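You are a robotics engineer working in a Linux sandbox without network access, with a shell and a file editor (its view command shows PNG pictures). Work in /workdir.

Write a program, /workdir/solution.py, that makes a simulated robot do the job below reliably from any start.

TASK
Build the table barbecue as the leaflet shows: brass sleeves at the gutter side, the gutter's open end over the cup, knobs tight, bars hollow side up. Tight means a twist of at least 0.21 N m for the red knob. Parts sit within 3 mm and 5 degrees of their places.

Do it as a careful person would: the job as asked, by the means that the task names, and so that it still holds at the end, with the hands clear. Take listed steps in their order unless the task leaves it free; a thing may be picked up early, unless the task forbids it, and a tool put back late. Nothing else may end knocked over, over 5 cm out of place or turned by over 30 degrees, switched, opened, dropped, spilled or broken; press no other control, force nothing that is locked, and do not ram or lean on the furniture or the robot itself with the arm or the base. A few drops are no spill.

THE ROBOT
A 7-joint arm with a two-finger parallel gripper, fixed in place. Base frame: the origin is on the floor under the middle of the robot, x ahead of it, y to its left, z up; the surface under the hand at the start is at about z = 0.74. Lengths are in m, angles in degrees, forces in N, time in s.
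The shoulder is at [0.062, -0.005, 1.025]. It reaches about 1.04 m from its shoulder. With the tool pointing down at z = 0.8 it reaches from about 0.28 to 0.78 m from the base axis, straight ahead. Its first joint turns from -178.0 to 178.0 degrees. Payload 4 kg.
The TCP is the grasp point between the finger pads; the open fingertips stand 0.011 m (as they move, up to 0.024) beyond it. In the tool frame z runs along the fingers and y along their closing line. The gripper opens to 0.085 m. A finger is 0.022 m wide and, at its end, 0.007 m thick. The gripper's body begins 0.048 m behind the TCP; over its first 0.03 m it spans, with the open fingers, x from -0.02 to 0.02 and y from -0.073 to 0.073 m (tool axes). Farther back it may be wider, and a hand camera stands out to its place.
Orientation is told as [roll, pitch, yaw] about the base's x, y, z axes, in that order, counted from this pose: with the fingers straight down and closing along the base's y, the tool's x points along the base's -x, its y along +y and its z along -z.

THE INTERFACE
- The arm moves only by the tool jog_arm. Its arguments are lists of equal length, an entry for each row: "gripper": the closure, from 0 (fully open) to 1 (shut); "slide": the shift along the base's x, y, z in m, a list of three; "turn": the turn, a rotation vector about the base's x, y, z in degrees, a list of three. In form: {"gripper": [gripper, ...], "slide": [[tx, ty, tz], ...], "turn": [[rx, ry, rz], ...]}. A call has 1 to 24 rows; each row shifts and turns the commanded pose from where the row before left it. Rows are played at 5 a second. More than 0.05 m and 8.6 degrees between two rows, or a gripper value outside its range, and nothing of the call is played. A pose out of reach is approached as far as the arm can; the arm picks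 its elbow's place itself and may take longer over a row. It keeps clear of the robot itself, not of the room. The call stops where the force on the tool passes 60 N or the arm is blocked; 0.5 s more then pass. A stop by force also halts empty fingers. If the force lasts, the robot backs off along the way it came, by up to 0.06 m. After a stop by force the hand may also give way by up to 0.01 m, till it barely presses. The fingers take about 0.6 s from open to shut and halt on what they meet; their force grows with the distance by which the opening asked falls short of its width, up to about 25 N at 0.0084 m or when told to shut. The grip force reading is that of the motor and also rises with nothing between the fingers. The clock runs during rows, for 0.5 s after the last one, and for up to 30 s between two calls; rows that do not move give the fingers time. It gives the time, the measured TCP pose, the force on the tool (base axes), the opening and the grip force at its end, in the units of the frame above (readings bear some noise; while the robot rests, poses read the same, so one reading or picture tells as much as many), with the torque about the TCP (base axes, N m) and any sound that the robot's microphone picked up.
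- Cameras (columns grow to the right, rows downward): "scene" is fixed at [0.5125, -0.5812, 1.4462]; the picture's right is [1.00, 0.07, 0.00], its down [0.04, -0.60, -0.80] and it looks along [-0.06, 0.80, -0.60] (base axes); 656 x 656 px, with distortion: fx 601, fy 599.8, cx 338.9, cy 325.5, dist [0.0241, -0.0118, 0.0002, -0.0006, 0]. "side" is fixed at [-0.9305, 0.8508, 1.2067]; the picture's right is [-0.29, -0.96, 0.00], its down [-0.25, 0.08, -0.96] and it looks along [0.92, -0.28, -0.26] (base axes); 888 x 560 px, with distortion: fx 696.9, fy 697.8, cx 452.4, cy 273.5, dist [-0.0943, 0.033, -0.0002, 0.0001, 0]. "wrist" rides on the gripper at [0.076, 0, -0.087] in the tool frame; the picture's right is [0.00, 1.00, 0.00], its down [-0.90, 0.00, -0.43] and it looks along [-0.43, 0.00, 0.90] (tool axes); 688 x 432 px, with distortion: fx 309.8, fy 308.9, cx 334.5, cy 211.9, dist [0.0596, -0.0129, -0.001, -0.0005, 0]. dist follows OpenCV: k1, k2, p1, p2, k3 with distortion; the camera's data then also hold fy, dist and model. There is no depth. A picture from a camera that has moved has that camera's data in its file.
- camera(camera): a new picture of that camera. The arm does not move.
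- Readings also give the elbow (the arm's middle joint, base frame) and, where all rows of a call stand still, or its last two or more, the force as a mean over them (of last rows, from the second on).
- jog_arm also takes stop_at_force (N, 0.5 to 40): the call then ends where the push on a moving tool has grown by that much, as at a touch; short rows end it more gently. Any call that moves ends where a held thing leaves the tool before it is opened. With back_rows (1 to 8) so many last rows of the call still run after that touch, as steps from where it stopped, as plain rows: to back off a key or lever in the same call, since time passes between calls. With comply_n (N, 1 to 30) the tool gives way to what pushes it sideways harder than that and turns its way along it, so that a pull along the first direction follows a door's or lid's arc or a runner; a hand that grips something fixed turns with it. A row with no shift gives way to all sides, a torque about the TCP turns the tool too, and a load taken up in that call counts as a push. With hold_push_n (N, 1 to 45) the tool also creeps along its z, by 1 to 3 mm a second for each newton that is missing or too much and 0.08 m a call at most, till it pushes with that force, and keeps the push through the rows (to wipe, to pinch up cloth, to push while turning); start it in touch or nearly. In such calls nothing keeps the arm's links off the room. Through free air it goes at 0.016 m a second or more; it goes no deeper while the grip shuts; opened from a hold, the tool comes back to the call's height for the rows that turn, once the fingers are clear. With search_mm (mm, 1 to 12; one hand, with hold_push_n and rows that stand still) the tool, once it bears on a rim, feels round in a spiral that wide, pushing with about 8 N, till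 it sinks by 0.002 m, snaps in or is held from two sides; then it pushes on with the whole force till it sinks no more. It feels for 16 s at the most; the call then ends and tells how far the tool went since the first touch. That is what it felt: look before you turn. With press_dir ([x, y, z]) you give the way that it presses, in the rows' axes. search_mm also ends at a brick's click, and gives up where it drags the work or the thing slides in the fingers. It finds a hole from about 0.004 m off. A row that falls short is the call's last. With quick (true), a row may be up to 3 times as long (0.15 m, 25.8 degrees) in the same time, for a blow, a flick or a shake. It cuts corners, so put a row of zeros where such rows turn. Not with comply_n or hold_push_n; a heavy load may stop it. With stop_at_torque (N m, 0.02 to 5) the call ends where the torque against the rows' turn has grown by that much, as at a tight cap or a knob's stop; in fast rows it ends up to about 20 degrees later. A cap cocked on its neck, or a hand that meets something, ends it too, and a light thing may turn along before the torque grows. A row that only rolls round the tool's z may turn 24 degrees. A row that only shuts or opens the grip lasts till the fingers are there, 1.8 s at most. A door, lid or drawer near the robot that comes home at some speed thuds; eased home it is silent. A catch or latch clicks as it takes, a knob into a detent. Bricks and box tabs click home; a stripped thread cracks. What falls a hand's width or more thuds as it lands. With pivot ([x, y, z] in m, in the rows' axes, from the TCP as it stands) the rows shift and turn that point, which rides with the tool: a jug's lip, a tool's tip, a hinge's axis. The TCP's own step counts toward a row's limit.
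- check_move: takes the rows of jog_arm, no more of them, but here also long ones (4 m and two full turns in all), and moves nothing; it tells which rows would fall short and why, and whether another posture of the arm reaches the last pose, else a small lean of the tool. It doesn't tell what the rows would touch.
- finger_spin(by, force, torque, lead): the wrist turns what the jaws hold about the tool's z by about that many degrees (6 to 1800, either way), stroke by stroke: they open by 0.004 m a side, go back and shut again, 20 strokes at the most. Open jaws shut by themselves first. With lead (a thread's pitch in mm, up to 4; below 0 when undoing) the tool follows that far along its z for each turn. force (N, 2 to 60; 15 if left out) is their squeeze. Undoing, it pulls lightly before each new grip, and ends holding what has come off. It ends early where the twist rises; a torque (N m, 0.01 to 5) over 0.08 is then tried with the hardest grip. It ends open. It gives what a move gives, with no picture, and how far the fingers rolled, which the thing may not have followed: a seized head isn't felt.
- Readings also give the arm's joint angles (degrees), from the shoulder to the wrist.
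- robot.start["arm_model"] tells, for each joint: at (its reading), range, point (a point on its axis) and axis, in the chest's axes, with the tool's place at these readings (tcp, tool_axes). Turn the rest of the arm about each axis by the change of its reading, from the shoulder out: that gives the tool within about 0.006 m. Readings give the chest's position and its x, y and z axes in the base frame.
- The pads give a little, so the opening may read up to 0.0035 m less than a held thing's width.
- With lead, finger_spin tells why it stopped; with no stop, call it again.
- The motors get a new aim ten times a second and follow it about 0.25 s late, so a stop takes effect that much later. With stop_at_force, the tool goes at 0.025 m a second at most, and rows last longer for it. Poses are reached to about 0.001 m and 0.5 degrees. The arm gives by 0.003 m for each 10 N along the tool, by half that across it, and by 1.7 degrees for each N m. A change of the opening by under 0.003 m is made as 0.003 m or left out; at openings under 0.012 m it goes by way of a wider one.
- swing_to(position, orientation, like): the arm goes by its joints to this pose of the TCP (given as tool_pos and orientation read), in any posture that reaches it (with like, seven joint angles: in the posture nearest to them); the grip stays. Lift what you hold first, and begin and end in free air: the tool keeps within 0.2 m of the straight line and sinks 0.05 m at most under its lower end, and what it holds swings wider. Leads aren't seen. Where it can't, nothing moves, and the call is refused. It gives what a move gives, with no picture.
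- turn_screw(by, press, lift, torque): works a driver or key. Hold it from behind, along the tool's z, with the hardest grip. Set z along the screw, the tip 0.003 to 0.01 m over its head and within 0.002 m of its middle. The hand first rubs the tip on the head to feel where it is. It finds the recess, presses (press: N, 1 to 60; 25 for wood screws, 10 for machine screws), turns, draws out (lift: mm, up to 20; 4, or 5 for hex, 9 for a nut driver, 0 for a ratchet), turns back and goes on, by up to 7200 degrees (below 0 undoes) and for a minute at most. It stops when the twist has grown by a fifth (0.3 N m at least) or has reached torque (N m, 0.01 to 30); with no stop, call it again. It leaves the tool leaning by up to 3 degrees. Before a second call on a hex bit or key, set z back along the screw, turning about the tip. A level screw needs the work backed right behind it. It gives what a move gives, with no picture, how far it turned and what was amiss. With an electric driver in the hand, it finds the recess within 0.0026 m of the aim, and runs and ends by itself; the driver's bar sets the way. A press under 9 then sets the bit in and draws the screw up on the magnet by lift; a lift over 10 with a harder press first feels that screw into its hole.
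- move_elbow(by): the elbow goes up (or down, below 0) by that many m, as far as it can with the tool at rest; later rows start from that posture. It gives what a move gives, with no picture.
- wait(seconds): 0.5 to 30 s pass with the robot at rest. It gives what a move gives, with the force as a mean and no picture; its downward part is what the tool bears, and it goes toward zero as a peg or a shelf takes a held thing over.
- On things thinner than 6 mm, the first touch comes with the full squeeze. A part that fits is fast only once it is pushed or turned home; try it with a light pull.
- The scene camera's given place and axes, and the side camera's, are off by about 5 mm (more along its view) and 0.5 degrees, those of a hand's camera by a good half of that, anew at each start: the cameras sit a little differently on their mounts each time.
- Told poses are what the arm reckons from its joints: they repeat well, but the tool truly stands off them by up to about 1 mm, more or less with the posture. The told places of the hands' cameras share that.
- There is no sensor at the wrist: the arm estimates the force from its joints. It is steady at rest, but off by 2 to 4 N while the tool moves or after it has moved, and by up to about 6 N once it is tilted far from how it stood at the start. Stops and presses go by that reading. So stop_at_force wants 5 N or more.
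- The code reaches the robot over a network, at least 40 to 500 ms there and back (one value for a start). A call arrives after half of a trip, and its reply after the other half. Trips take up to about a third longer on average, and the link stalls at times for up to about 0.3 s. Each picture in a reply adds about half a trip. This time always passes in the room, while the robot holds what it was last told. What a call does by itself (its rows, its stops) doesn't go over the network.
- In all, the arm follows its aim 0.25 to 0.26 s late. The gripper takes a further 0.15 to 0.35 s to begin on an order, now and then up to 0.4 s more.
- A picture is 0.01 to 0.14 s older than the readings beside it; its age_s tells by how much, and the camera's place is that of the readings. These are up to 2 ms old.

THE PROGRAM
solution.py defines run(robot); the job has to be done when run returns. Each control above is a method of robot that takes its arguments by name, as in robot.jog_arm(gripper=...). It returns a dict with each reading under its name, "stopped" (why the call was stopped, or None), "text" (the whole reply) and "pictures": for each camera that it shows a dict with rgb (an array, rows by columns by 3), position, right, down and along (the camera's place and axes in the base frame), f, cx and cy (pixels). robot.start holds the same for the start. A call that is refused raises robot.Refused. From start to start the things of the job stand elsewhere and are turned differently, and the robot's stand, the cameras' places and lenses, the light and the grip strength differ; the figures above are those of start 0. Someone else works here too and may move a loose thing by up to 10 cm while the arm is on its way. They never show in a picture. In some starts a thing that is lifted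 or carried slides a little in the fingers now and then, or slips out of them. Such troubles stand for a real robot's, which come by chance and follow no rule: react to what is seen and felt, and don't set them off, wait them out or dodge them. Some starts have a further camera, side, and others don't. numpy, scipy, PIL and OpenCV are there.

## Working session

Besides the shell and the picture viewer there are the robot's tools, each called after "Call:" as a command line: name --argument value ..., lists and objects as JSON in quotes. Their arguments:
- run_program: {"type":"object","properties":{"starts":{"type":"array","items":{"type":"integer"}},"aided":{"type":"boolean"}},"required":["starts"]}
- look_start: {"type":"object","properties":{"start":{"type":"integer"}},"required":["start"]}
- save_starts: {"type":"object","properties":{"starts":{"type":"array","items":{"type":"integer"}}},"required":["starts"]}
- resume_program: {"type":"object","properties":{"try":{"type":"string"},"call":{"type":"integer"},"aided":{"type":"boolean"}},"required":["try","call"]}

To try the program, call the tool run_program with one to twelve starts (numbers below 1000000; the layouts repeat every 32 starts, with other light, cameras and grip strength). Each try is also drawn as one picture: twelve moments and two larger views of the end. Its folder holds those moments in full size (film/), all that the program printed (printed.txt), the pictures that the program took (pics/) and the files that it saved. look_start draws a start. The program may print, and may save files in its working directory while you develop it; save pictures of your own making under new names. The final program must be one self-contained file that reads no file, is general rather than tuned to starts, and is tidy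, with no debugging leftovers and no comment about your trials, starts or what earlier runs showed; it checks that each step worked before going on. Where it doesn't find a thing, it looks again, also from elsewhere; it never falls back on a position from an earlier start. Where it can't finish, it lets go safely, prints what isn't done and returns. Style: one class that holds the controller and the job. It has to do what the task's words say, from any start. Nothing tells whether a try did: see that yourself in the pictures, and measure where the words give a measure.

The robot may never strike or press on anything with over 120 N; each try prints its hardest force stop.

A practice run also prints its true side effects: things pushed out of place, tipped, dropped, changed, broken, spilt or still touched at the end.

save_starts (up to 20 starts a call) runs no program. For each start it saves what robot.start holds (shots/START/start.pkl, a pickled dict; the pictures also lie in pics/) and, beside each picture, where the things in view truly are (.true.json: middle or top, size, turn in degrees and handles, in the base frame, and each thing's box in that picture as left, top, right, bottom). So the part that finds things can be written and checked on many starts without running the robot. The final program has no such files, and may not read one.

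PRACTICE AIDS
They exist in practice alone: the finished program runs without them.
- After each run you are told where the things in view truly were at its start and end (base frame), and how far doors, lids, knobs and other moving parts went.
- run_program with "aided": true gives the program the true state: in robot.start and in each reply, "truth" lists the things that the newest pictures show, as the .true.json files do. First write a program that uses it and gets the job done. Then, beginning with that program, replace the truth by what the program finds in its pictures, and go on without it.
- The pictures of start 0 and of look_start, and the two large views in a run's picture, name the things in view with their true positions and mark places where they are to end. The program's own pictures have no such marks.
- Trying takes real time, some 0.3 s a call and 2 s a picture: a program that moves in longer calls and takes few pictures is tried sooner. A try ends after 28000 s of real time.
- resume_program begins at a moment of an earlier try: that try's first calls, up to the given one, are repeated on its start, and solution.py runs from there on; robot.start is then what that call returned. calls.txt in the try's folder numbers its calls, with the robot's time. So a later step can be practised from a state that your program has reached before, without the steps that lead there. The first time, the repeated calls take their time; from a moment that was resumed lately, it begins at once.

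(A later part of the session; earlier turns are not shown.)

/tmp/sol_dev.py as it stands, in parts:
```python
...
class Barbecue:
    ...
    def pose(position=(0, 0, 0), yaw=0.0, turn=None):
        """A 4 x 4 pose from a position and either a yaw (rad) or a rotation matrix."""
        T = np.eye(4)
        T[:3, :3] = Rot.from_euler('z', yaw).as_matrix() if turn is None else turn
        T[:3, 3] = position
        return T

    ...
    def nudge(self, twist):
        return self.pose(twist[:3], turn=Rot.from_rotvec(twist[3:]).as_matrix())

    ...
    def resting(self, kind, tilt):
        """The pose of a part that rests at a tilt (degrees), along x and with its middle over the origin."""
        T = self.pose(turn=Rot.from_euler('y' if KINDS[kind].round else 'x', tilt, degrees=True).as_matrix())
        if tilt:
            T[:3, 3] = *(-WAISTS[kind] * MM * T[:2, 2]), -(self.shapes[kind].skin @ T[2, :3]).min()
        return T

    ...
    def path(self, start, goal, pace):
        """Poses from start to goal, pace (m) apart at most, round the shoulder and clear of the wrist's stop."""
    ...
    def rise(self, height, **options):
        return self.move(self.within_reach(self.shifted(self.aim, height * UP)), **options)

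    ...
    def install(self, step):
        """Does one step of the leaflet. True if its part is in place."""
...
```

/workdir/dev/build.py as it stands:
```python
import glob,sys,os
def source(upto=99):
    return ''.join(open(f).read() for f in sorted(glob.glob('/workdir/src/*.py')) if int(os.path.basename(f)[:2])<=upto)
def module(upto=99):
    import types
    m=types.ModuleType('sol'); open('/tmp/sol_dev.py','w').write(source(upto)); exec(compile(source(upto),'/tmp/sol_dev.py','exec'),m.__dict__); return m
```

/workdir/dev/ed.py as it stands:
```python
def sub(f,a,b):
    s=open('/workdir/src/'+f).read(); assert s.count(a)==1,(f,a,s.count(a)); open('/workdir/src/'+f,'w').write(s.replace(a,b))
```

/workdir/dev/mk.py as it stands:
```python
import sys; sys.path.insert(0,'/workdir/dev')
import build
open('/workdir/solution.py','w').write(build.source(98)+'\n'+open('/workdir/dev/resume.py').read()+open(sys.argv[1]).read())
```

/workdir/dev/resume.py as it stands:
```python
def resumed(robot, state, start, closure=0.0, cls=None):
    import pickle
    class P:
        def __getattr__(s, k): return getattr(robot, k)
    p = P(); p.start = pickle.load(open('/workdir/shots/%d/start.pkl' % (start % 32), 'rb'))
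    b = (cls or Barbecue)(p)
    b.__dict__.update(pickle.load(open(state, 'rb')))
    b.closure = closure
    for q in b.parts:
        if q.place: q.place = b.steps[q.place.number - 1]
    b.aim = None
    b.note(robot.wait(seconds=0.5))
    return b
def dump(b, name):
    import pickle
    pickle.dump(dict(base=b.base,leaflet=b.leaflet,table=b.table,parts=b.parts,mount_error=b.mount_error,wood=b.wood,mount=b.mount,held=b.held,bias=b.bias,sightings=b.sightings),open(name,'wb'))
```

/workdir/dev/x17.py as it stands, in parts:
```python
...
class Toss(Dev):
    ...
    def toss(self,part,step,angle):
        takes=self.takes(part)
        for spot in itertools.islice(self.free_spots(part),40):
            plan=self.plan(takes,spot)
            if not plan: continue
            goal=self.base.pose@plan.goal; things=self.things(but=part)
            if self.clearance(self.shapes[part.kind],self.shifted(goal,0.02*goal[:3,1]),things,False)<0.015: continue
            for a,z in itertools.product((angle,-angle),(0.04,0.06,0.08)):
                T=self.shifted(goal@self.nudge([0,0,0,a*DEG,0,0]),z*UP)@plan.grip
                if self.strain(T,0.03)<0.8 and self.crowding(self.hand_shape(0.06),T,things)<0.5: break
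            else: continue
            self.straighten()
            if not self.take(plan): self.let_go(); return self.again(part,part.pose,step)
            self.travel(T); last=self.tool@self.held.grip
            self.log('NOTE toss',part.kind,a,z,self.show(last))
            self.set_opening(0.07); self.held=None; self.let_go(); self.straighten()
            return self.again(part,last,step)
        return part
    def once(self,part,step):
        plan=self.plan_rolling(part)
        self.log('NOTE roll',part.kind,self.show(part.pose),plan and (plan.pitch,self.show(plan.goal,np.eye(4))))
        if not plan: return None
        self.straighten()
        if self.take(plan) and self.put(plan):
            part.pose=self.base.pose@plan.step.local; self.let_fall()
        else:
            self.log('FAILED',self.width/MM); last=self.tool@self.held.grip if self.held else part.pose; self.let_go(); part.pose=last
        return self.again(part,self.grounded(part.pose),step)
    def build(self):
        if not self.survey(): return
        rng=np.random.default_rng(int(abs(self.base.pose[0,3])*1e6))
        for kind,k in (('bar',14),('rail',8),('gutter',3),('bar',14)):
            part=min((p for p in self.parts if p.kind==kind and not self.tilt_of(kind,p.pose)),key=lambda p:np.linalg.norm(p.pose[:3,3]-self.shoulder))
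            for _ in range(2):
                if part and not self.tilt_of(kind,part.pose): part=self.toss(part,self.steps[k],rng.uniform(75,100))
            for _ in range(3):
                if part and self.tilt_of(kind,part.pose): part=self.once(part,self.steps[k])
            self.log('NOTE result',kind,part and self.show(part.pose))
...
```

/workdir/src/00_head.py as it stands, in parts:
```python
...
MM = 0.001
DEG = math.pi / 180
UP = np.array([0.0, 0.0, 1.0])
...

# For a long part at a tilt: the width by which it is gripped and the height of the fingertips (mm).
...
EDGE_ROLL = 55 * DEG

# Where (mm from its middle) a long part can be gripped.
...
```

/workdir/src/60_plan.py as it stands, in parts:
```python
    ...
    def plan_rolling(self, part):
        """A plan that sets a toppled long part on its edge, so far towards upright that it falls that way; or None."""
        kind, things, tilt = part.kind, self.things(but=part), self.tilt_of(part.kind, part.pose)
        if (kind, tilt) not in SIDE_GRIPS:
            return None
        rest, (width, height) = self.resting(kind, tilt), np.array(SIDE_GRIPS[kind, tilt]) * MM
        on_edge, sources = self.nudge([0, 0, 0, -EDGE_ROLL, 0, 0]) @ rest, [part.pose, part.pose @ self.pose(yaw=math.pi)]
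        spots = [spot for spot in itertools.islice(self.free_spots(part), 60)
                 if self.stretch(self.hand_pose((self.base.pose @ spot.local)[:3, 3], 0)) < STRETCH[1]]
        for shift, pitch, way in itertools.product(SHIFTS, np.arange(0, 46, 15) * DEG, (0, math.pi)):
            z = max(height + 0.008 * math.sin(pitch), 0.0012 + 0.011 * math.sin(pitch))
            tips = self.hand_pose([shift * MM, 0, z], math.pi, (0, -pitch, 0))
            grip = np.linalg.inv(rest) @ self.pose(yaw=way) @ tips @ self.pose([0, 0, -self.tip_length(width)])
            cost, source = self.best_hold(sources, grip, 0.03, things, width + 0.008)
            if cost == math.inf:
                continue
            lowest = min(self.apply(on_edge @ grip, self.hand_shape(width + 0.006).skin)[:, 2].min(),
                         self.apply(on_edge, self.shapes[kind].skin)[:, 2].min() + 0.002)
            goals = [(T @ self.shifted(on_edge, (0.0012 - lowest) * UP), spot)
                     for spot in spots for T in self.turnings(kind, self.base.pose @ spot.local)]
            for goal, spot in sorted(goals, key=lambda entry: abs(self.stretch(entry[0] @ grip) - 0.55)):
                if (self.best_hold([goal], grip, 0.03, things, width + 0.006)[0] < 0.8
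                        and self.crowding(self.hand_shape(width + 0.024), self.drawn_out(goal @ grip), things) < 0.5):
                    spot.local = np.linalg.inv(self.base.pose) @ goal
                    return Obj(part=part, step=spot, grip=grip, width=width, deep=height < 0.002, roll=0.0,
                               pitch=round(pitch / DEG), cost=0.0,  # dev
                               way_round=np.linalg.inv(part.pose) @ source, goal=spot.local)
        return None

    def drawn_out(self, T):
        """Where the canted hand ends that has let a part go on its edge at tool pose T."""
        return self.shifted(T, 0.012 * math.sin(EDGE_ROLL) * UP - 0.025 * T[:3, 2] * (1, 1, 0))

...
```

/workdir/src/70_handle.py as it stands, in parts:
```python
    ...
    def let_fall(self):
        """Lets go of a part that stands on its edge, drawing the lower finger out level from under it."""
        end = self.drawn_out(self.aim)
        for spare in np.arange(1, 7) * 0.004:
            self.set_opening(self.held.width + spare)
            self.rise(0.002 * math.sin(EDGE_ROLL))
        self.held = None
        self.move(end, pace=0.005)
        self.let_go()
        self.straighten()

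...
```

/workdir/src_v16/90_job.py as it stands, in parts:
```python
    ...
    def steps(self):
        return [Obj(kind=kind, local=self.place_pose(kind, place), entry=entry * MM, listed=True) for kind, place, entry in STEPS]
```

```bash
cd /workdir; grep -h "NOTE\|FAILED\|shut" runs/037_start1*/log.txt | grep -v "straightened\|follow" | cut -c1-170
```

```text
  78.6   shut 24.000 39.000 [-1.4, -0.5, 0.0]
  87.5 NOTE toss bar -88.401 0.080 [-375.6 101.7 80.0 | -88.62 0.11 149.87]
 112.9 NOTE truth [[-363, 125, 11, 180]]
 112.9 NOTE lies [-362.6 123.9 22.0 | 180.00 -0.00 150.72]
 112.9 NOTE roll bar [-362.6 123.9 22.0 | 180.00 -0.00 150.72] (45, '[-518.0 -175.0 39.0 | 125.00 0.00 90.00]')
 167.6   shut 24.000 38.600 [-1.4, -0.8, 3.1]
 203.4 NOTE swing refused
 216.1 NOTE truth [[-497, -175, 11, 180], [-445, -129, 11, 0], [-553, -88, 11, 0]]
 216.1 NOTE lies [-496.6 -176.1 22.0 | -180.00 0.00 93.25]
 216.1 NOTE roll bar [-496.6 -176.1 22.0 | -180.00 0.00 93.25] (45, '[-518.0 -175.0 39.0 | 125.00 0.00 90.00]')
 282.8   shut 24.000 38.800 [-2.4, -0.4, 6.0]
 286.1 NOTE travel stopped in row 8: the held thing left the tool; the commande [108.  62. -11.  73.  64.  70. -92.]
 286.1 FAILED 12.500
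 301.1 NOTE truth [[-489, -179, 11, 180], [-445, -129, 11, 0], [-553, -88, 11, 0]]
 301.1 NOTE lies [-489.4 -179.4 22.0 | 180.00 0.00 98.16]
 301.1 NOTE roll bar [-489.4 -179.4 22.0 | 180.00 0.00 98.16] (45, '[-518.0 -175.0 39.0 | 125.00 0.00 90.00]')
 364.7   shut 24.000 38.900 [-0.1, -0.8, 3.8]
 404.6 NOTE truth [[-493, -174, 11, 180], [-445, -129, 11, 0], [-553, -88, 11, 0]]
 404.6 NOTE lies [-492.4 -174.8 22.0 | -180.00 0.00 90.49]
 404.6 NOTE result bar [-492.4 -174.8 22.0 | -180.00 0.00 90.49]
 469.2   shut 18.000 38.600 [0.1, -0.8, -0.5]
 474.5 NOTE toss rail -79.149 0.080 [425.3 -24.3 80.4 | -79.50 -0.31 90.22]
 497.8 NOTE truth [[435, -30, 8, 0]]
 497.8 NOTE lies [434.9 -30.5 0.0 | 0.00 -0.00 94.90]
 497.8 NOTE result rail [434.9 -30.5 0.0 | 0.00 -0.00 94.90]
 530.6   shut 25.900 39.000 [-2.0, -1.3, -0.5]
 543.6 NOTE toss gutter -77.281 0.080 [-77.8 -174.4 78.4 | -77.11 0.07 -179.95]
 567.6 NOTE truth [[-81, -155, 10, 0]]
 567.6 NOTE lies [-80.8 -156.0 -0.0 | 0.00 0.00 165.52]
 567.6 NOTE result gutter [-80.8 -156.0 -0.0 | 0.00 0.00 165.52]
 628.2   shut 24.000 38.800 [1.1, -0.6, -0.5]
 636.4 NOTE toss bar -85.877 0.080 [-400.2 51.0 79.6 | -85.57 -0.03 149.73]
 660.2 NOTE truth [[-393, 64, 11, 180]]
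 660.2 NOTE lies [-393.1 63.2 22.0 | -180.00 -0.00 148.04]
 660.2 NOTE roll bar [-393.1 63.2 22.0 | -180.00 -0.00 148.04] None
 660.2 NOTE result bar None
  91.6   shut 24.000 41.500 [-0.2, 1.2, 0.4]
  99.7 NOTE toss bar 78.568 0.080 [-300.9 50.0 80.0 | 78.46 0.17 29.79]
 126.9 NOTE truth [[-331, 92, 12, 90]]
 126.9 NOTE lies [-337.2 102.3 12.0 | 90.00 -0.00 32.47]
 126.9 NOTE roll bar [-337.2 102.3 12.0 | 90.00 -0.00 32.47] None
 126.9 NOTE result bar None
 197.2   shut 18.000 40.000 [0.3, 1.3, -1.7]
 205.6 NOTE toss rail 76.160 0.080 [401.3 100.8 80.3 | 76.31 0.18 30.24]
 230.7 NOTE truth [[402, 94, 9, 90]]
 230.7 NOTE lies [398.3 101.6 9.0 | 90.00 0.00 24.58]
 230.7 NOTE roll rail [398.3 101.6 9.0 | 90.00 0.00 24.58] None
 230.7 NOTE result rail None
 230.7 NOTE result gutter [-39.9 -193.9 -0.0 | -0.00 0.00 4.69]
 230.7 NOTE result bar [-270.7 -165.3 0.0 | 0.00 0.00 91.62]
```

```bash
cd /workdir; cat > /tmp/e3.py <<'E'
import sys; sys.path.insert(0,'/workdir/dev')
from ed import sub
sub('00_head.py','''# For a long part at a tilt: the width by which it is gripped and the height of the fingertips (mm).
SIDE_GRIPS = {('bar', 90): (16, 1), ('gutter', 90): (14, 12), ('rail', 90): (16, 12),
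              ('bar', 180): (24, 1), ('gutter', 180): (26, 7), ('rail', 180): (18, 11)}
EDGE_ROLL = 55 * DEG
''','''# For a long part at a tilt: the width by which it is gripped, the height of the fingertips (mm),
# and how far (degrees) it has to be rolled to fall on by itself.
SIDE_GRIPS = {('bar', 90): (16, 1, 60), ('gutter', 90): (14, 12, 55), ('rail', 90): (16, 12, 55),
              ('bar', 180): (24, 1, 72), ('gutter', 180): (26, 7, 70), ('rail', 180): (18, 11, 60)}
''')
sub('60_plan.py','''        rest, (width, height) = self.resting(kind, tilt), np.array(SIDE_GRIPS[kind, tilt]) * MM
        on_edge, sources = self.nudge([0, 0, 0, -EDGE_ROLL, 0, 0]) @ rest, [part.pose, part.pose @ self.pose(yaw=math.pi)]
''','''        rest, (width, height, roll) = self.resting(kind, tilt), np.multiply(SIDE_GRIPS[kind, tilt], (MM, MM, DEG))
        on_edge, sources = self.nudge([0, 0, 0, -roll, 0, 0]) @ rest, [part.pose, part.pose @ self.pose(yaw=math.pi)]
''')
sub('60_plan.py',"0.012 * math.sin(EDGE_ROLL) * UP","0.012 * abs(T[2, 1]) * UP")
sub('70_handle.py',"self.rise(0.002 * math.sin(EDGE_ROLL))","self.rise(0.002 * abs(end[2, 1]))")
E
python /tmp/e3.py; sed -i 's/            if not plan: continue/            if not plan or np.linalg.norm(((self.base.pose@plan.goal)[:3,3]-self.shoulder)[:2])>0.62: continue/; s/itertools.islice(self.free_spots(part),40)/itertools.islice(self.free_spots(part),100)/' dev/x17.py; sed -i "s/self.log('NOTE roll',part.kind/dump(self,'roll%d.pkl'%self.state['time']); self.log('NOTE roll',part.kind/" dev/x17.py; python dev/mk.py dev/x17.py
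```

```text
(no output)
```

Call:
run_program --starts '[13,5]' --aided true

```text
start 13: the program ran to its end; ended at 44 s after 26 calls; force stops 0; side effects: none; picture: runs/038_start13/film.png
truly, at the start (base frame, m): firebrick middle [0.612, 0.131, 0.751], turned 44.0 degrees; firebrick middle [0.667, 0.057, 0.751], turned 50.0 degrees; fat cup middle [0.878, 0.391, 0.757], turned 39.0 degrees; fat gutter middle [0.405, 0.329, 0.75], turned -48.0 degrees; notched rail middle [0.776, 0.076, 0.748], turned 44.0 degrees; short brass sleeve middle [0.274, 0.363, 0.751], turned 138.0 degrees; short brass sleeve middle [0.379, 0.259, 0.751], turned 91.0 degrees; notched rail middle [0.842, 0.0, 0.748], turned 35.0 degrees; long black sleeve middle [0.534, 0.142, 0.756], turned -82.0 degrees; long black sleeve middle [0.483, 0.093, 0.756], turned -165.0 degrees; grill bar middle [0.299, 0.462, 0.751], turned -44.0 degrees; grill bar middle [0.305, 0.536, 0.751], turned -49.0 degrees; grill bar middle [0.238, 0.548, 0.751], turned -47.0 degrees; grill bar middle [0.193, 0.568, 0.751], turned -46.0 degrees; grill bar middle [0.159, 0.648, 0.751], turned -39.0 degrees; grill bar middle [0.112, 0.753, 0.751], turned -49.0 degrees
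truly, at the end (base frame, m): firebrick middle [0.612, 0.131, 0.751], turned 44.0 degrees; firebrick middle [0.667, 0.057, 0.751], turned 50.0 degrees; fat cup middle [0.878, 0.391, 0.757], turned 39.0 degrees; fat gutter middle [0.405, 0.329, 0.75], turned -48.0 degrees; notched rail middle [0.776, 0.076, 0.748], turned 44.0 degrees; short brass sleeve middle [0.274, 0.363, 0.751], turned 138.0 degrees; short brass sleeve middle [0.379, 0.259, 0.751], turned 91.0 degrees; notched rail middle [0.842, 0.0, 0.748], turned 35.0 degrees; long black sleeve middle [0.534, 0.142, 0.756], turned -82.0 degrees; long black sleeve middle [0.483, 0.093, 0.756], turned -165.0 degrees; grill bar middle [0.299, 0.462, 0.751], turned -44.0 degrees; grill bar middle [0.305, 0.536, 0.751], turned -49.0 degrees; grill bar middle [0.238, 0.548, 0.751], turned -47.0 degrees; grill bar middle [0.193, 0.568, 0.751], turned -46.0 degrees; grill bar middle [0.159, 0.648, 0.751], turned -39.0 degrees; grill bar middle [0.112, 0.753, 0.751], turned -49.0 degrees

start 5: the program ran to its end; ended at 87 s after 36 calls; force stops 0; side effects: none; picture: runs/038_start5/film.png
truly, at the start (base frame, m): firebrick middle [0.418, 0.153, 0.751], turned 47.0 degrees; firebrick middle [0.499, 0.124, 0.751], turned 46.0 degrees; fat cup middle [0.641, 0.245, 0.757], turned -24.0 degrees; fat gutter middle [0.254, 0.307, 0.75], turned -38.0 degrees; notched rail middle [0.605, 0.13, 0.748], turned -138.0 degrees; short brass sleeve middle [0.153, 0.436, 0.751], turned -55.0 degrees; short brass sleeve middle [0.165, 0.312, 0.751], turned 49.0 degrees; notched rail middle [0.73, 0.12, 0.748], turned -132.0 degrees; long black sleeve middle [0.234, 0.214, 0.756], turned 112.0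 degrees; long black sleeve middle [0.311, 0.141, 0.756], turned -100.0 degrees; grill bar middle [0.122, 0.497, 0.751], turned -44.0 degrees; grill bar middle [0.092, 0.535, 0.751], turned -42.0 degrees; grill bar middle [0.045, 0.565, 0.751], turned -44.0 degrees; grill bar middle [0.016, 0.603, 0.751], turned -46.0 degrees; grill bar middle [-0.038, 0.646, 0.751], turned -48.0 degrees; grill bar middle [-0.089, 0.759, 0.751], turned -42.0 degrees
truly, at the end (base frame, m): firebrick middle [0.418, 0.153, 0.751], turned 47.0 degrees; firebrick middle [0.499, 0.124, 0.751], turned 46.0 degrees; fat cup middle [0.641, 0.245, 0.757], turned -24.0 degrees; fat gutter middle [0.254, 0.307, 0.75], turned -38.0 degrees; notched rail middle [0.605, 0.13, 0.748], turned -138.0 degrees; short brass sleeve middle [0.153, 0.436, 0.751], turned -55.0 degrees; short brass sleeve middle [0.165, 0.312, 0.751], turned 49.0 degrees; notched rail middle [0.73, 0.12, 0.748], turned -132.0 degrees; long black sleeve middle [0.234, 0.214, 0.756], turned 112.0 degrees; long black sleeve middle [0.311, 0.141, 0.756], turned -100.0 degrees; grill bar middle [0.122, 0.497, 0.751], turned -44.0 degrees; grill bar middle [0.092, 0.535, 0.751], turned -42.0 degrees; grill bar middle [0.045, 0.565, 0.751], turned -44.0 degrees; grill bar middle [0.016, 0.603, 0.751], turned -46.0 degrees; grill bar middle [-0.038, 0.646, 0.751], turned -48.0 degrees; grill bar middle [-0.089, 0.759, 0.751], turned -42.0 degrees
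```

```bash
cd /workdir; grep -h "NOTE\|FAILED\|shut" runs/038_start*/log.txt | grep -v "straightened\|follow" | cut -c1-170
```

```text
  42.2 NOTE result bar [-215.3 -162.1 0.0 | 0.00 0.00 90.58]
  42.2 NOTE result rail [394.4 -97.1 -0.0 | -0.00 -0.00 88.93]
  42.2 NOTE result gutter [-46.9 -180.6 -0.0 | -0.00 0.00 -3.31]
  42.2 NOTE result bar [-215.3 -162.1 0.0 | 0.00 0.00 90.58]
  86.5 NOTE result bar [-214.2 -164.7 -0.0 | -0.00 0.00 90.58]
  86.5 NOTE result rail [387.4 -77.4 0.0 | -0.00 0.00 86.72]
  86.5 NOTE result gutter [13.8 -201.8 0.0 | -0.00 0.00 8.05]
  86.5 NOTE result bar [-214.2 -164.7 -0.0 | -0.00 0.00 90.58]
```

```bash
cd /workdir; python - <<'E'
s=open('/workdir/dev/x17.py').read()
s=s.replace("""        for kind,k in (('bar',14),('rail',8),('gutter',3),('bar',14)):
""","""        for st in self.steps[:2]: self.install(st)
        for kind,k in (('gutter',3),(None,0),('rail',8),('rail',8),(None,1),('bar',14),('bar',14),('bar',14)):
            if kind is None:
                for st in (self.steps[8:10] if k else self.steps[2:8]): self.install(st)
                continue
""").replace(">0.62: continue",">0.66: continue")
open('/workdir/dev/x17.py','w').write(s)
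E
python dev/mk.py dev/x17.py
```

```text
(no output)
```

Call:
run_program --starts '[13,5]' --aided true

```text
start 13: the program ran to its end; ended at 1438 s after 720 calls; force stops 0; side effects: none; picture: runs/039_start13/film.png
truly, at the start (base frame, m): firebrick middle [0.612, 0.131, 0.751], turned 44.0 degrees; firebrick middle [0.667, 0.057, 0.751], turned 50.0 degrees; fat cup middle [0.878, 0.391, 0.757], turned 39.0 degrees; fat gutter middle [0.405, 0.329, 0.75], turned -48.0 degrees; notched rail middle [0.776, 0.076, 0.748], turned 44.0 degrees; short brass sleeve middle [0.274, 0.363, 0.751], turned 138.0 degrees; short brass sleeve middle [0.379, 0.259, 0.751], turned 91.0 degrees; notched rail middle [0.842, 0.0, 0.748], turned 35.0 degrees; long black sleeve middle [0.534, 0.142, 0.756], turned -82.0 degrees; long black sleeve middle [0.483, 0.093, 0.756], turned -165.0 degrees; grill bar middle [0.299, 0.462, 0.751], turned -44.0 degrees; grill bar middle [0.305, 0.536, 0.751], turned -49.0 degrees; grill bar middle [0.238, 0.548, 0.751], turned -47.0 degrees; grill bar middle [0.193, 0.568, 0.751], turned -46.0 degrees; grill bar middle [0.159, 0.648, 0.751], turned -39.0 degrees; grill bar middle [0.112, 0.753, 0.751], turned -49.0 degrees
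truly, at the end (base frame, m): firebrick middle [0.596, 0.453, 0.775], turned -45.0 degrees; firebrick middle [0.538, 0.395, 0.775], turned -45.0 degrees; fat cup middle [0.574, 0.247, 0.766], turned 52.0 degrees; fat gutter middle [0.502, 0.325, 0.8], turned -44.0 degrees; notched rail middle [0.623, 0.481, 0.83], turned -45.0 degrees; short brass sleeve middle [0.604, 0.272, 0.801], turned 121.0 degrees; short brass sleeve middle [0.413, 0.463, 0.801], turned 172.0 degrees; notched rail middle [0.509, 0.368, 0.82], turned -45.0 degrees; long black sleeve middle [0.527, 0.577, 0.806], turned -113.0 degrees; long black sleeve middle [0.718, 0.386, 0.806], turned 165.0 degrees; grill bar middle [0.657, 0.017, 0.751], turned 13.0 degrees; grill bar middle [0.302, 0.54, 0.751], turned -49.0 degrees; grill bar middle [0.792, 0.1, 0.751], turned -19.0 degrees; grill bar middle [0.193, 0.568, 0.751], turned -46.0 degrees; grill bar middle [0.159, 0.648, 0.751], turned -39.0 degrees; grill bar middle [0.112, 0.753, 0.751], turned -49.0 degrees

start 5: the program ran to its end; ended at 1592 s after 834 calls; force stops 0; side effects: grill rail0 was dropped, not set down; grill bar0 was dropped, not set down; grill bar1 was dropped, not set down; picture: runs/039_start5/film.png
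truly, at the start (base frame, m): firebrick middle [0.418, 0.153, 0.751], turned 47.0 degrees; firebrick middle [0.499, 0.124, 0.751], turned 46.0 degrees; fat cup middle [0.641, 0.245, 0.757], turned -24.0 degrees; fat gutter middle [0.254, 0.307, 0.75], turned -38.0 degrees; notched rail middle [0.605, 0.13, 0.748], turned -138.0 degrees; short brass sleeve middle [0.153, 0.436, 0.751], turned -55.0 degrees; short brass sleeve middle [0.165, 0.312, 0.751], turned 49.0 degrees; notched rail middle [0.73, 0.12, 0.748], turned -132.0 degrees; long black sleeve middle [0.234, 0.214, 0.756], turned 112.0 degrees; long black sleeve middle [0.311, 0.141, 0.756], turned -100.0 degrees; grill bar middle [0.122, 0.497, 0.751], turned -44.0 degrees; grill bar middle [0.092, 0.535, 0.751], turned -42.0 degrees; grill bar middle [0.045, 0.565, 0.751], turned -44.0 degrees; grill bar middle [0.016, 0.603, 0.751], turned -46.0 degrees; grill bar middle [-0.038, 0.646, 0.751], turned -48.0 degrees; grill bar middle [-0.089, 0.759, 0.751], turned -42.0 degrees
truly, at the end (base frame, m): firebrick middle [0.419, 0.488, 0.775], turned 135.0 degrees; firebrick middle [0.36, 0.432, 0.775], turned 135.0 degrees; fat cup middle [0.398, 0.281, 0.766], turned 6.0 degrees; fat gutter middle [0.306, 0.379, 0.8], turned -46.0 degrees; notched rail middle [0.446, 0.517, 0.83], turned -45.0 degrees; short brass sleeve middle [0.236, 0.498, 0.801], turned -10.0 degrees; short brass sleeve middle [0.427, 0.307, 0.801], turned 95.0 degrees; notched rail middle [0.332, 0.403, 0.82], turned -45.0 degrees; long black sleeve middle [0.35, 0.611, 0.806], turned 22.0 degrees; long black sleeve middle [0.541, 0.421, 0.806], turned 156.0 degrees; grill bar middle [0.517, 0.022, 0.752], turned -87.0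 degrees; grill bar middle [0.555, 0.136, 0.751], turned 95.0 degrees; grill bar middle [0.045, 0.565, 0.751], turned -44.0 degrees; grill bar middle [0.016, 0.603, 0.751], turned -46.0 degrees; grill bar middle [-0.038, 0.646, 0.751], turned -48.0 degrees; grill bar middle [-0.089, 0.759, 0.751], turned -42.0 degrees
```

```bash
cd /workdir; grep -h "NOTE\|FAILED\|NO PLAN" runs/039_start*/log.txt | grep -v "straightened\|follow" | cut -c1-170
```

```text
 143.0 NOTE result gutter [-46.9 -180.6 0.0 | -0.00 -0.00 -3.28]
 244.7 FAILED 28.800 None held at None
 247.4 NOTE truth [[-79, -278, 11, 0]]
 434.7 NOTE toss rail 81.169 0.080 [223.8 -200.5 78.3 | 81.01 0.26 -0.04]
 457.2 NOTE truth [[221, -199, 8, 0]]
 457.2 NOTE lies [220.4 -199.8 0.0 | 0.00 0.00 -3.26]
 457.2 NOTE result rail [220.4 -199.8 0.0 | 0.00 0.00 -3.26]
 493.8 NOTE toss rail 87.965 0.080 [199.3 -200.2 79.0 | 87.96 -0.05 0.18]
 516.0 NOTE truth [[180, -168, 9, 90]]
 516.0 NOTE lies [177.8 -160.8 9.0 | 90.00 0.00 14.87]
 516.0 NOTE roll rail [177.8 -160.8 9.0 | 90.00 0.00 14.87] (0, '[314.6 -144.0 8.0 | 35.00 0.00 60.00]')
 601.4 NOTE truth [[316, -143, 8, 0]]
 601.4 NOTE lies [315.7 -143.8 0.0 | 0.00 -0.00 59.87]
 601.4 NOTE result rail [315.7 -143.8 0.0 | 0.00 -0.00 59.87]
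 714.9 NOTE travel stopped in row 5: the held thing left the tool; the commande [ 72.  28.  13. 103.  -6.  35. -14.]
 714.9 NOTE toss bar 84.914 0.080 [-203.1 -159.2 120.3 | 2.03 0.19 88.83]
 728.0 NOTE truth [[-229, -150, 12, 90], [-263, -105, 11, 0]]
 728.0 NOTE lies [-218.3 -149.3 12.0 | 90.00 0.00 -85.00]
 728.0 NOTE roll bar [-218.3 -149.3 12.0 | 90.00 0.00 -85.00] (45, '[242.2 -175.0 22.9 | 30.00 0.00 -90.00]')
 778.2 FAILED 24.000
 793.0 NOTE travel fell short [  34.   80. -120.   83.  -92. -117.  175.]
 808.7 NOTE truth [[-229, -150, 12, 90], [-263, -105, 11, 0]]
 808.7 NOTE lies [-218.3 -149.7 12.0 | 90.00 0.00 -85.02]
 808.7 NOTE roll bar [-218.3 -149.7 12.0 | 90.00 0.00 -85.02] (45, '[242.2 -175.0 22.9 | 30.00 0.00 -90.00]')
 912.2 NOTE truth [[215, -175, 11, 180]]
 912.2 NOTE lies [215.2 -175.3 22.0 | -180.00 -0.00 90.31]
 912.2 NOTE roll bar [215.2 -175.3 22.0 | -180.00 -0.00 90.31] (0, '[375.0 -295.9 46.3 | 108.00 0.00 180.00]')
1009.6 NOTE truth [[354, -221, 11, 0]]
1009.6 NOTE lies [353.5 -221.4 0.0 | 0.00 0.00 147.92]
1009.6 NOTE result bar [353.5 -221.4 0.0 | 0.00 0.00 147.92]
1009.6 NOTE result bar [-319.0 -145.3 0.0 | -0.00 0.00 88.29]
1088.5 NOTE toss bar 77.246 0.080 [300.3 -124.3 80.0 | 77.07 -0.22 -29.88]
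1112.5 NOTE truth [[294, -135, 12, 90]]
1112.5 NOTE lies [289.9 -146.7 12.0 | 90.00 -0.00 159.67]
1112.5 NOTE roll bar [289.9 -146.7 12.0 | 90.00 -0.00 159.67] (0, '[357.8 -75.0 15.6 | 30.00 0.00 90.00]')
1199.6 NOTE truth [[383, -74, 11, 180]]
1199.6 NOTE lies [383.2 -74.9 22.0 | -180.00 -0.00 89.90]
1199.6 NOTE roll bar [383.2 -74.9 22.0 | -180.00 -0.00 89.90] (15, '[356.9 -85.5 46.7 | 108.00 0.00 120.00]')
1304.0 NOTE truth [[390, -69, 11, 180]]
1304.0 NOTE lies [389.9 -69.7 22.0 | -180.00 -0.00 117.84]
1304.0 NOTE roll bar [389.9 -69.7 22.0 | -180.00 -0.00 117.84] (15, '[356.9 -85.5 46.7 | 108.00 0.00 120.00]')
1407.8 NOTE truth [[390, -67, 11, 180]]
1407.8 NOTE lies [389.0 -68.0 22.0 | -180.00 -0.00 115.58]
1407.8 NOTE result bar [389.0 -68.0 22.0 | -180.00 -0.00 115.58]
  74.5 FAILED 63.100 None held at None
  78.0 NOTE truth [[325, -216, 11, 0]]
 214.6 NOTE toss gutter -89.027 0.080 [325.9 -151.5 79.4 | -88.96 0.06 90.17]
 234.3 NOTE truth [[352, -155, 13, 90]]
 234.3 NOTE lies [340.8 -156.4 12.9 | 90.00 0.00 97.28]
 234.3 NOTE roll gutter [340.8 -156.4 12.9 | 90.00 0.00 97.28] (0, '[425.0 -293.0 5.5 | 35.00 0.00 180.00]')
 345.2 NOTE truth [[421, -293, 10, 0]]
 345.2 NOTE lies [421.6 -293.6 0.0 | 0.00 0.00 178.94]
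 345.2 NOTE result gutter [421.6 -293.6 0.0 | 0.00 0.00 178.94]
 604.5 NOTE toss rail 86.701 0.080 [348.7 -99.5 79.7 | 87.06 0.01 59.95]
 620.0 NOTE truth [[349, -105, 8, 0]]
 620.0 NOTE lies [349.0 -104.6 0.0 | 0.00 0.00 57.00]
 652.2 NOTE toss rail 82.873 0.080 [350.2 -100.4 79.9 | 82.96 -0.18 59.99]
 671.1 NOTE truth [[278, -133, 9, 90]]
 671.1 NOTE lies [284.8 -137.3 9.0 | 90.00 0.00 -121.29]
 671.1 NOTE roll rail [284.8 -137.3 9.0 | 90.00 0.00 -121.29] (0, '[310.4 -106.0 8.0 | 35.00 0.00 -120.00]')
 751.0 NOTE truth [[312, -106, 8, 0]]
 751.0 NOTE lies [312.7 -106.9 0.0 | 0.00 0.00 -120.20]
 751.0 NOTE result rail [312.7 -106.9 0.0 | 0.00 0.00 -120.20]
 782.1 NOTE toss rail 85.028 0.080 [350.3 -99.5 80.0 | 84.97 0.28 60.33]
 802.2 NOTE truth [[340, -106, 8, 0]]
 802.2 NOTE lies [339.9 -106.3 0.0 | 0.00 0.00 50.72]
 802.2 NOTE result rail [339.9 -106.3 0.0 | 0.00 0.00 50.72]
 938.0 NOTE toss bar 86.759 0.080 [301.2 -74.7 80.0 | 86.84 0.09 29.64]
 958.7 NOTE truth [[279, -36, 12, 90]]
 958.7 NOTE lies [273.2 -26.1 12.0 | 90.00 0.00 29.83]
 958.7 NOTE roll bar [273.2 -26.1 12.0 | 90.00 0.00 29.83] (0, '[360.1 -116.4 15.6 | 30.00 0.00 60.00]')
1039.9 NOTE truth [[373, -123, 12, 90]]
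1039.9 NOTE lies [363.8 -117.3 12.0 | 90.00 -0.00 57.80]
1039.9 NOTE roll bar [363.8 -117.3 12.0 | 90.00 -0.00 57.80] (0, '[435.1 -166.4 15.6 | 30.00 0.00 60.00]')
1122.4 NOTE truth [[460, -178, 11, 180]]
1122.4 NOTE lies [459.4 -178.7 22.0 | 180.00 -0.00 59.64]
1122.4 NOTE roll bar [459.4 -178.7 22.0 | 180.00 -0.00 59.64] (0, '[406.9 -164.5 46.3 | 108.00 0.00 60.00]')
1209.8 NOTE truth [[402, -214, 12, 90]]
1209.8 NOTE lies [409.9 -221.8 12.0 | 90.00 0.00 -130.45]
1209.8 NOTE result bar [409.9 -221.8 12.0 | 90.00 0.00 -130.45]
1209.8 NOTE result bar [-262.1 -157.4 -0.0 | 0.00 -0.00 92.58]
1290.7 NOTE toss bar 85.498 0.080 [299.9 -74.9 78.4 | 85.55 0.34 29.91]
1312.2 NOTE truth [[290, -55, 11, 180]]
1312.2 NOTE lies [290.3 -55.0 22.0 | -180.00 0.00 -151.07]
1312.2 NOTE roll bar [290.3 -55.0 22.0 | -180.00 0.00 -151.07] (0, '[356.9 -114.5 46.3 | 108.00 0.00 60.00]')
1394.7 NOTE truth [[329, -83, 12, 90]]
1394.7 NOTE lies [320.9 -75.3 12.0 | 90.00 -0.00 44.94]
1394.7 NOTE roll bar [320.9 -75.3 12.0 | 90.00 -0.00 44.94] (0, '[332.8 -50.0 15.6 | 30.00 0.00 90.00]')
1478.6 NOTE truth [[363, -49, 11, 180]]
1478.6 NOTE lies [362.7 -49.7 22.0 | -180.00 -0.00 89.45]
1478.6 NOTE roll bar [362.7 -49.7 22.0 | -180.00 -0.00 89.45] (0, '[356.9 -114.5 46.3 | 108.00 0.00 60.00]')
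1561.7 NOTE truth [[348, -107, 11, 180]]
1561.7 NOTE lies [346.8 -107.8 22.0 | 180.00 -0.00 50.46]
1561.7 NOTE result bar [346.8 -107.8 22.0 | 180.00 -0.00 50.46]
```

```bash
cd /workdir; grep -n "STEP gutter" -A16 runs/039_start13/log.txt | cut -c1-150; awk '$1>=700 && $1<=915' runs/039_start13/log.txt | grep -v "    \|askew" | cut -c1-170
```

```text
136: 213.6 STEP gutter [0.0 -116.0 50.0 | 0.00 0.00 0.00] pitch (20, 0, 0, 0) roll 0 cost 0.217 from [-46.9 -180.6 0.0 | -0.00 -0.00 -3.28]
137- 218.0   recheck 0.845 539 [0.6 0.3 -0.0 | 0.00 0.00 -0.20] 12.059
138- 219.7   recheck 0.731 376 [0.2 -0.4 -0.0 | 0.00 0.00 0.22] 0.000
139- 222.8   down -0.009 [0.2 -0.1 0.1 | -0.05 -0.10 -0.13] [1.7, -3.0, -1.5]
140- 224.0   shut 25.900 38.400 [-0.8, -1.8, -1.1]
141- 224.9   lifted None 25.900 [-0.3, -3.1, 0.6] [0.12, 0.02, 0.03]
142- 228.0   held 0.712 322 [-0.0 0.1 0.2 | 0.55 0.33 -0.08] px 0.356 0.000
143- 228.0   base 0.778 456 [0.1 0.1 -1.0 | 0.00 -0.01 0.04]
144- 229.5   held 0.729 322 [0.0 0.1 0.2 | 0.13 1.03 -0.11] px 0.797 0.000
145- 229.5   base 0.865 384 [0.0 0.4 -1.5 | -0.01 -0.00 0.06]
146- 233.0   over [0.1 -0.3 10.2 | 0.01 -0.20 -0.07] [-1.1, -1.6, -1.0]
147- 234.3   set 0.011 [-0.3 0.4 0.0 | 0.09 0.10 0.39] [-1.8, 0.0, 5.0] None
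148- 238.6   base 0.707 1179 [0.8 0.4 -0.2 | -0.02 -0.01 0.04]
149- 238.6   placed 0.859 539 [-0.0 -0.3 0.4 | 0.07 0.95 0.38] 20.273
150- 238.6    gutter way [np.float64(20.3), np.float64(3.4)]
151- 238.6 STEP brass sleeve [-135.0 -80.0 50.0 | 0.00 0.00 105.00] pitch (10, 0, 0, 0) roll 0 cost 0.244 from [-162.8 -249.3 0.0 | 0.00 0.00 0.00]
152- 243.1   recheck 0.840 85 [0.8 -0.3 0.0 | 0.00 -0.00 -0.00] 0.000
 702.0   recheck 0.931 948 [-0.3 0.1 0.0 | -0.00 -0.00 0.04] 15.726
 704.2   recheck 0.927 766 [-0.2 0.0 0.0 | -0.00 -0.00 0.03] 0.000
 709.5   down -0.465 [-0.2 0.2 0.4 | -0.02 0.10 0.06] [0.8, -0.4, 0.3]
 710.6   shut 24.000 38.300 [-0.7, -2.5, -0.5]
 711.6   lifted None 24.000 [-0.2, -1.1, -3.3] [0.12, 0.01, 0.19]
 714.9 NOTE travel stopped in row 5: the held thing left the tool; the commande [ 72.  28.  13. 103.  -6.  35. -14.]
 714.9 NOTE toss bar 84.914 0.080 [-203.1 -159.2 120.3 | 2.03 0.19 88.83]
 728.0 rescan {}
 728.0 NOTE truth [[-229, -150, 12, 90], [-263, -105, 11, 0]]
 728.0 NOTE lies [-218.3 -149.3 12.0 | 90.00 0.00 -85.00]
 728.0 NOTE roll bar [-218.3 -149.3 12.0 | 90.00 0.00 -85.00] (45, '[242.2 -175.0 22.9 | 30.00 0.00 -90.00]')
 769.0   recheck 0.910 409 [0.2 0.0 -0.2 | 0.00 0.07 -0.00] 14.670
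 771.1   recheck 0.850 324 [-0.3 0.0 0.0 | 0.00 0.01 -0.00] 0.000
 778.2   down 13.176 [9.4 -0.4 -9.2 | 0.07 0.40 0.13] [-1.7, -0.9, -0.8]
 778.2 FAILED 24.000
 793.0 NOTE travel fell short [  34.   80. -120.   83.  -92. -117.  175.]
 805.5 NOTE straightened [  34.   78. -120.   81.  -94. -118.  175.] [ 62.  13.  -3.  88.   1.  80. 119.] None
 808.7 rescan {}
 808.7 NOTE truth [[-229, -150, 12, 90], [-263, -105, 11, 0]]
 808.7 NOTE lies [-218.3 -149.7 12.0 | 90.00 0.00 -85.02]
 808.7 NOTE roll bar [-218.3 -149.7 12.0 | 90.00 0.00 -85.02] (45, '[242.2 -175.0 22.9 | 30.00 0.00 -90.00]')
 849.6   recheck 0.905 410 [-0.5 0.0 0.0 | 0.00 0.12 -0.00] 15.009
 851.7   recheck 0.843 377 [-0.2 0.0 -0.4 | 0.00 0.02 -0.00] 0.000
 857.7   down -1.231 [-1.2 -0.4 0.6 | 0.18 0.20 -0.18] [-1.2, -1.0, 0.0]
 859.2   shut 16.800 34.600 [-1.6, -0.2, 0.7]
 860.2   lifted None 16.800 [-1.0, -1.6, -4.4] [0.22, -0.17, 0.11]
 870.8   held 0.888 312 [0.3 0.3 -0.2 | 0.27 0.04 -0.12] px 0.622 15.886
 874.5   held 0.898 312 [0.3 0.2 -0.2 | 0.14 0.05 -0.14] px 0.508 16.816
 877.9   over [-0.3 2.9 5.2 | -0.07 -0.07 0.02] [-2.3, -1.1, -4.2]
 879.0   set -2.398 [-0.6 -1.2 -2.1 | -0.07 -0.02 0.11] [0.4, 0.6, -3.1] None
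 901.8 NOTE straightened [-52.  85. -75.  81.   8.  56.  26.] [ 8. 13. -2. 88.  0. 80. 25.] None
 912.2 rescan {}
 912.2 NOTE truth [[215, -175, 11, 180]]
 912.2 NOTE lies [215.2 -175.3 22.0 | -180.00 -0.00 90.31]
 912.2 NOTE roll bar [215.2 -175.3 22.0 | -180.00 -0.00 90.31] (0, '[375.0 -295.9 46.3 | 108.00 0.00 180.00]')
```

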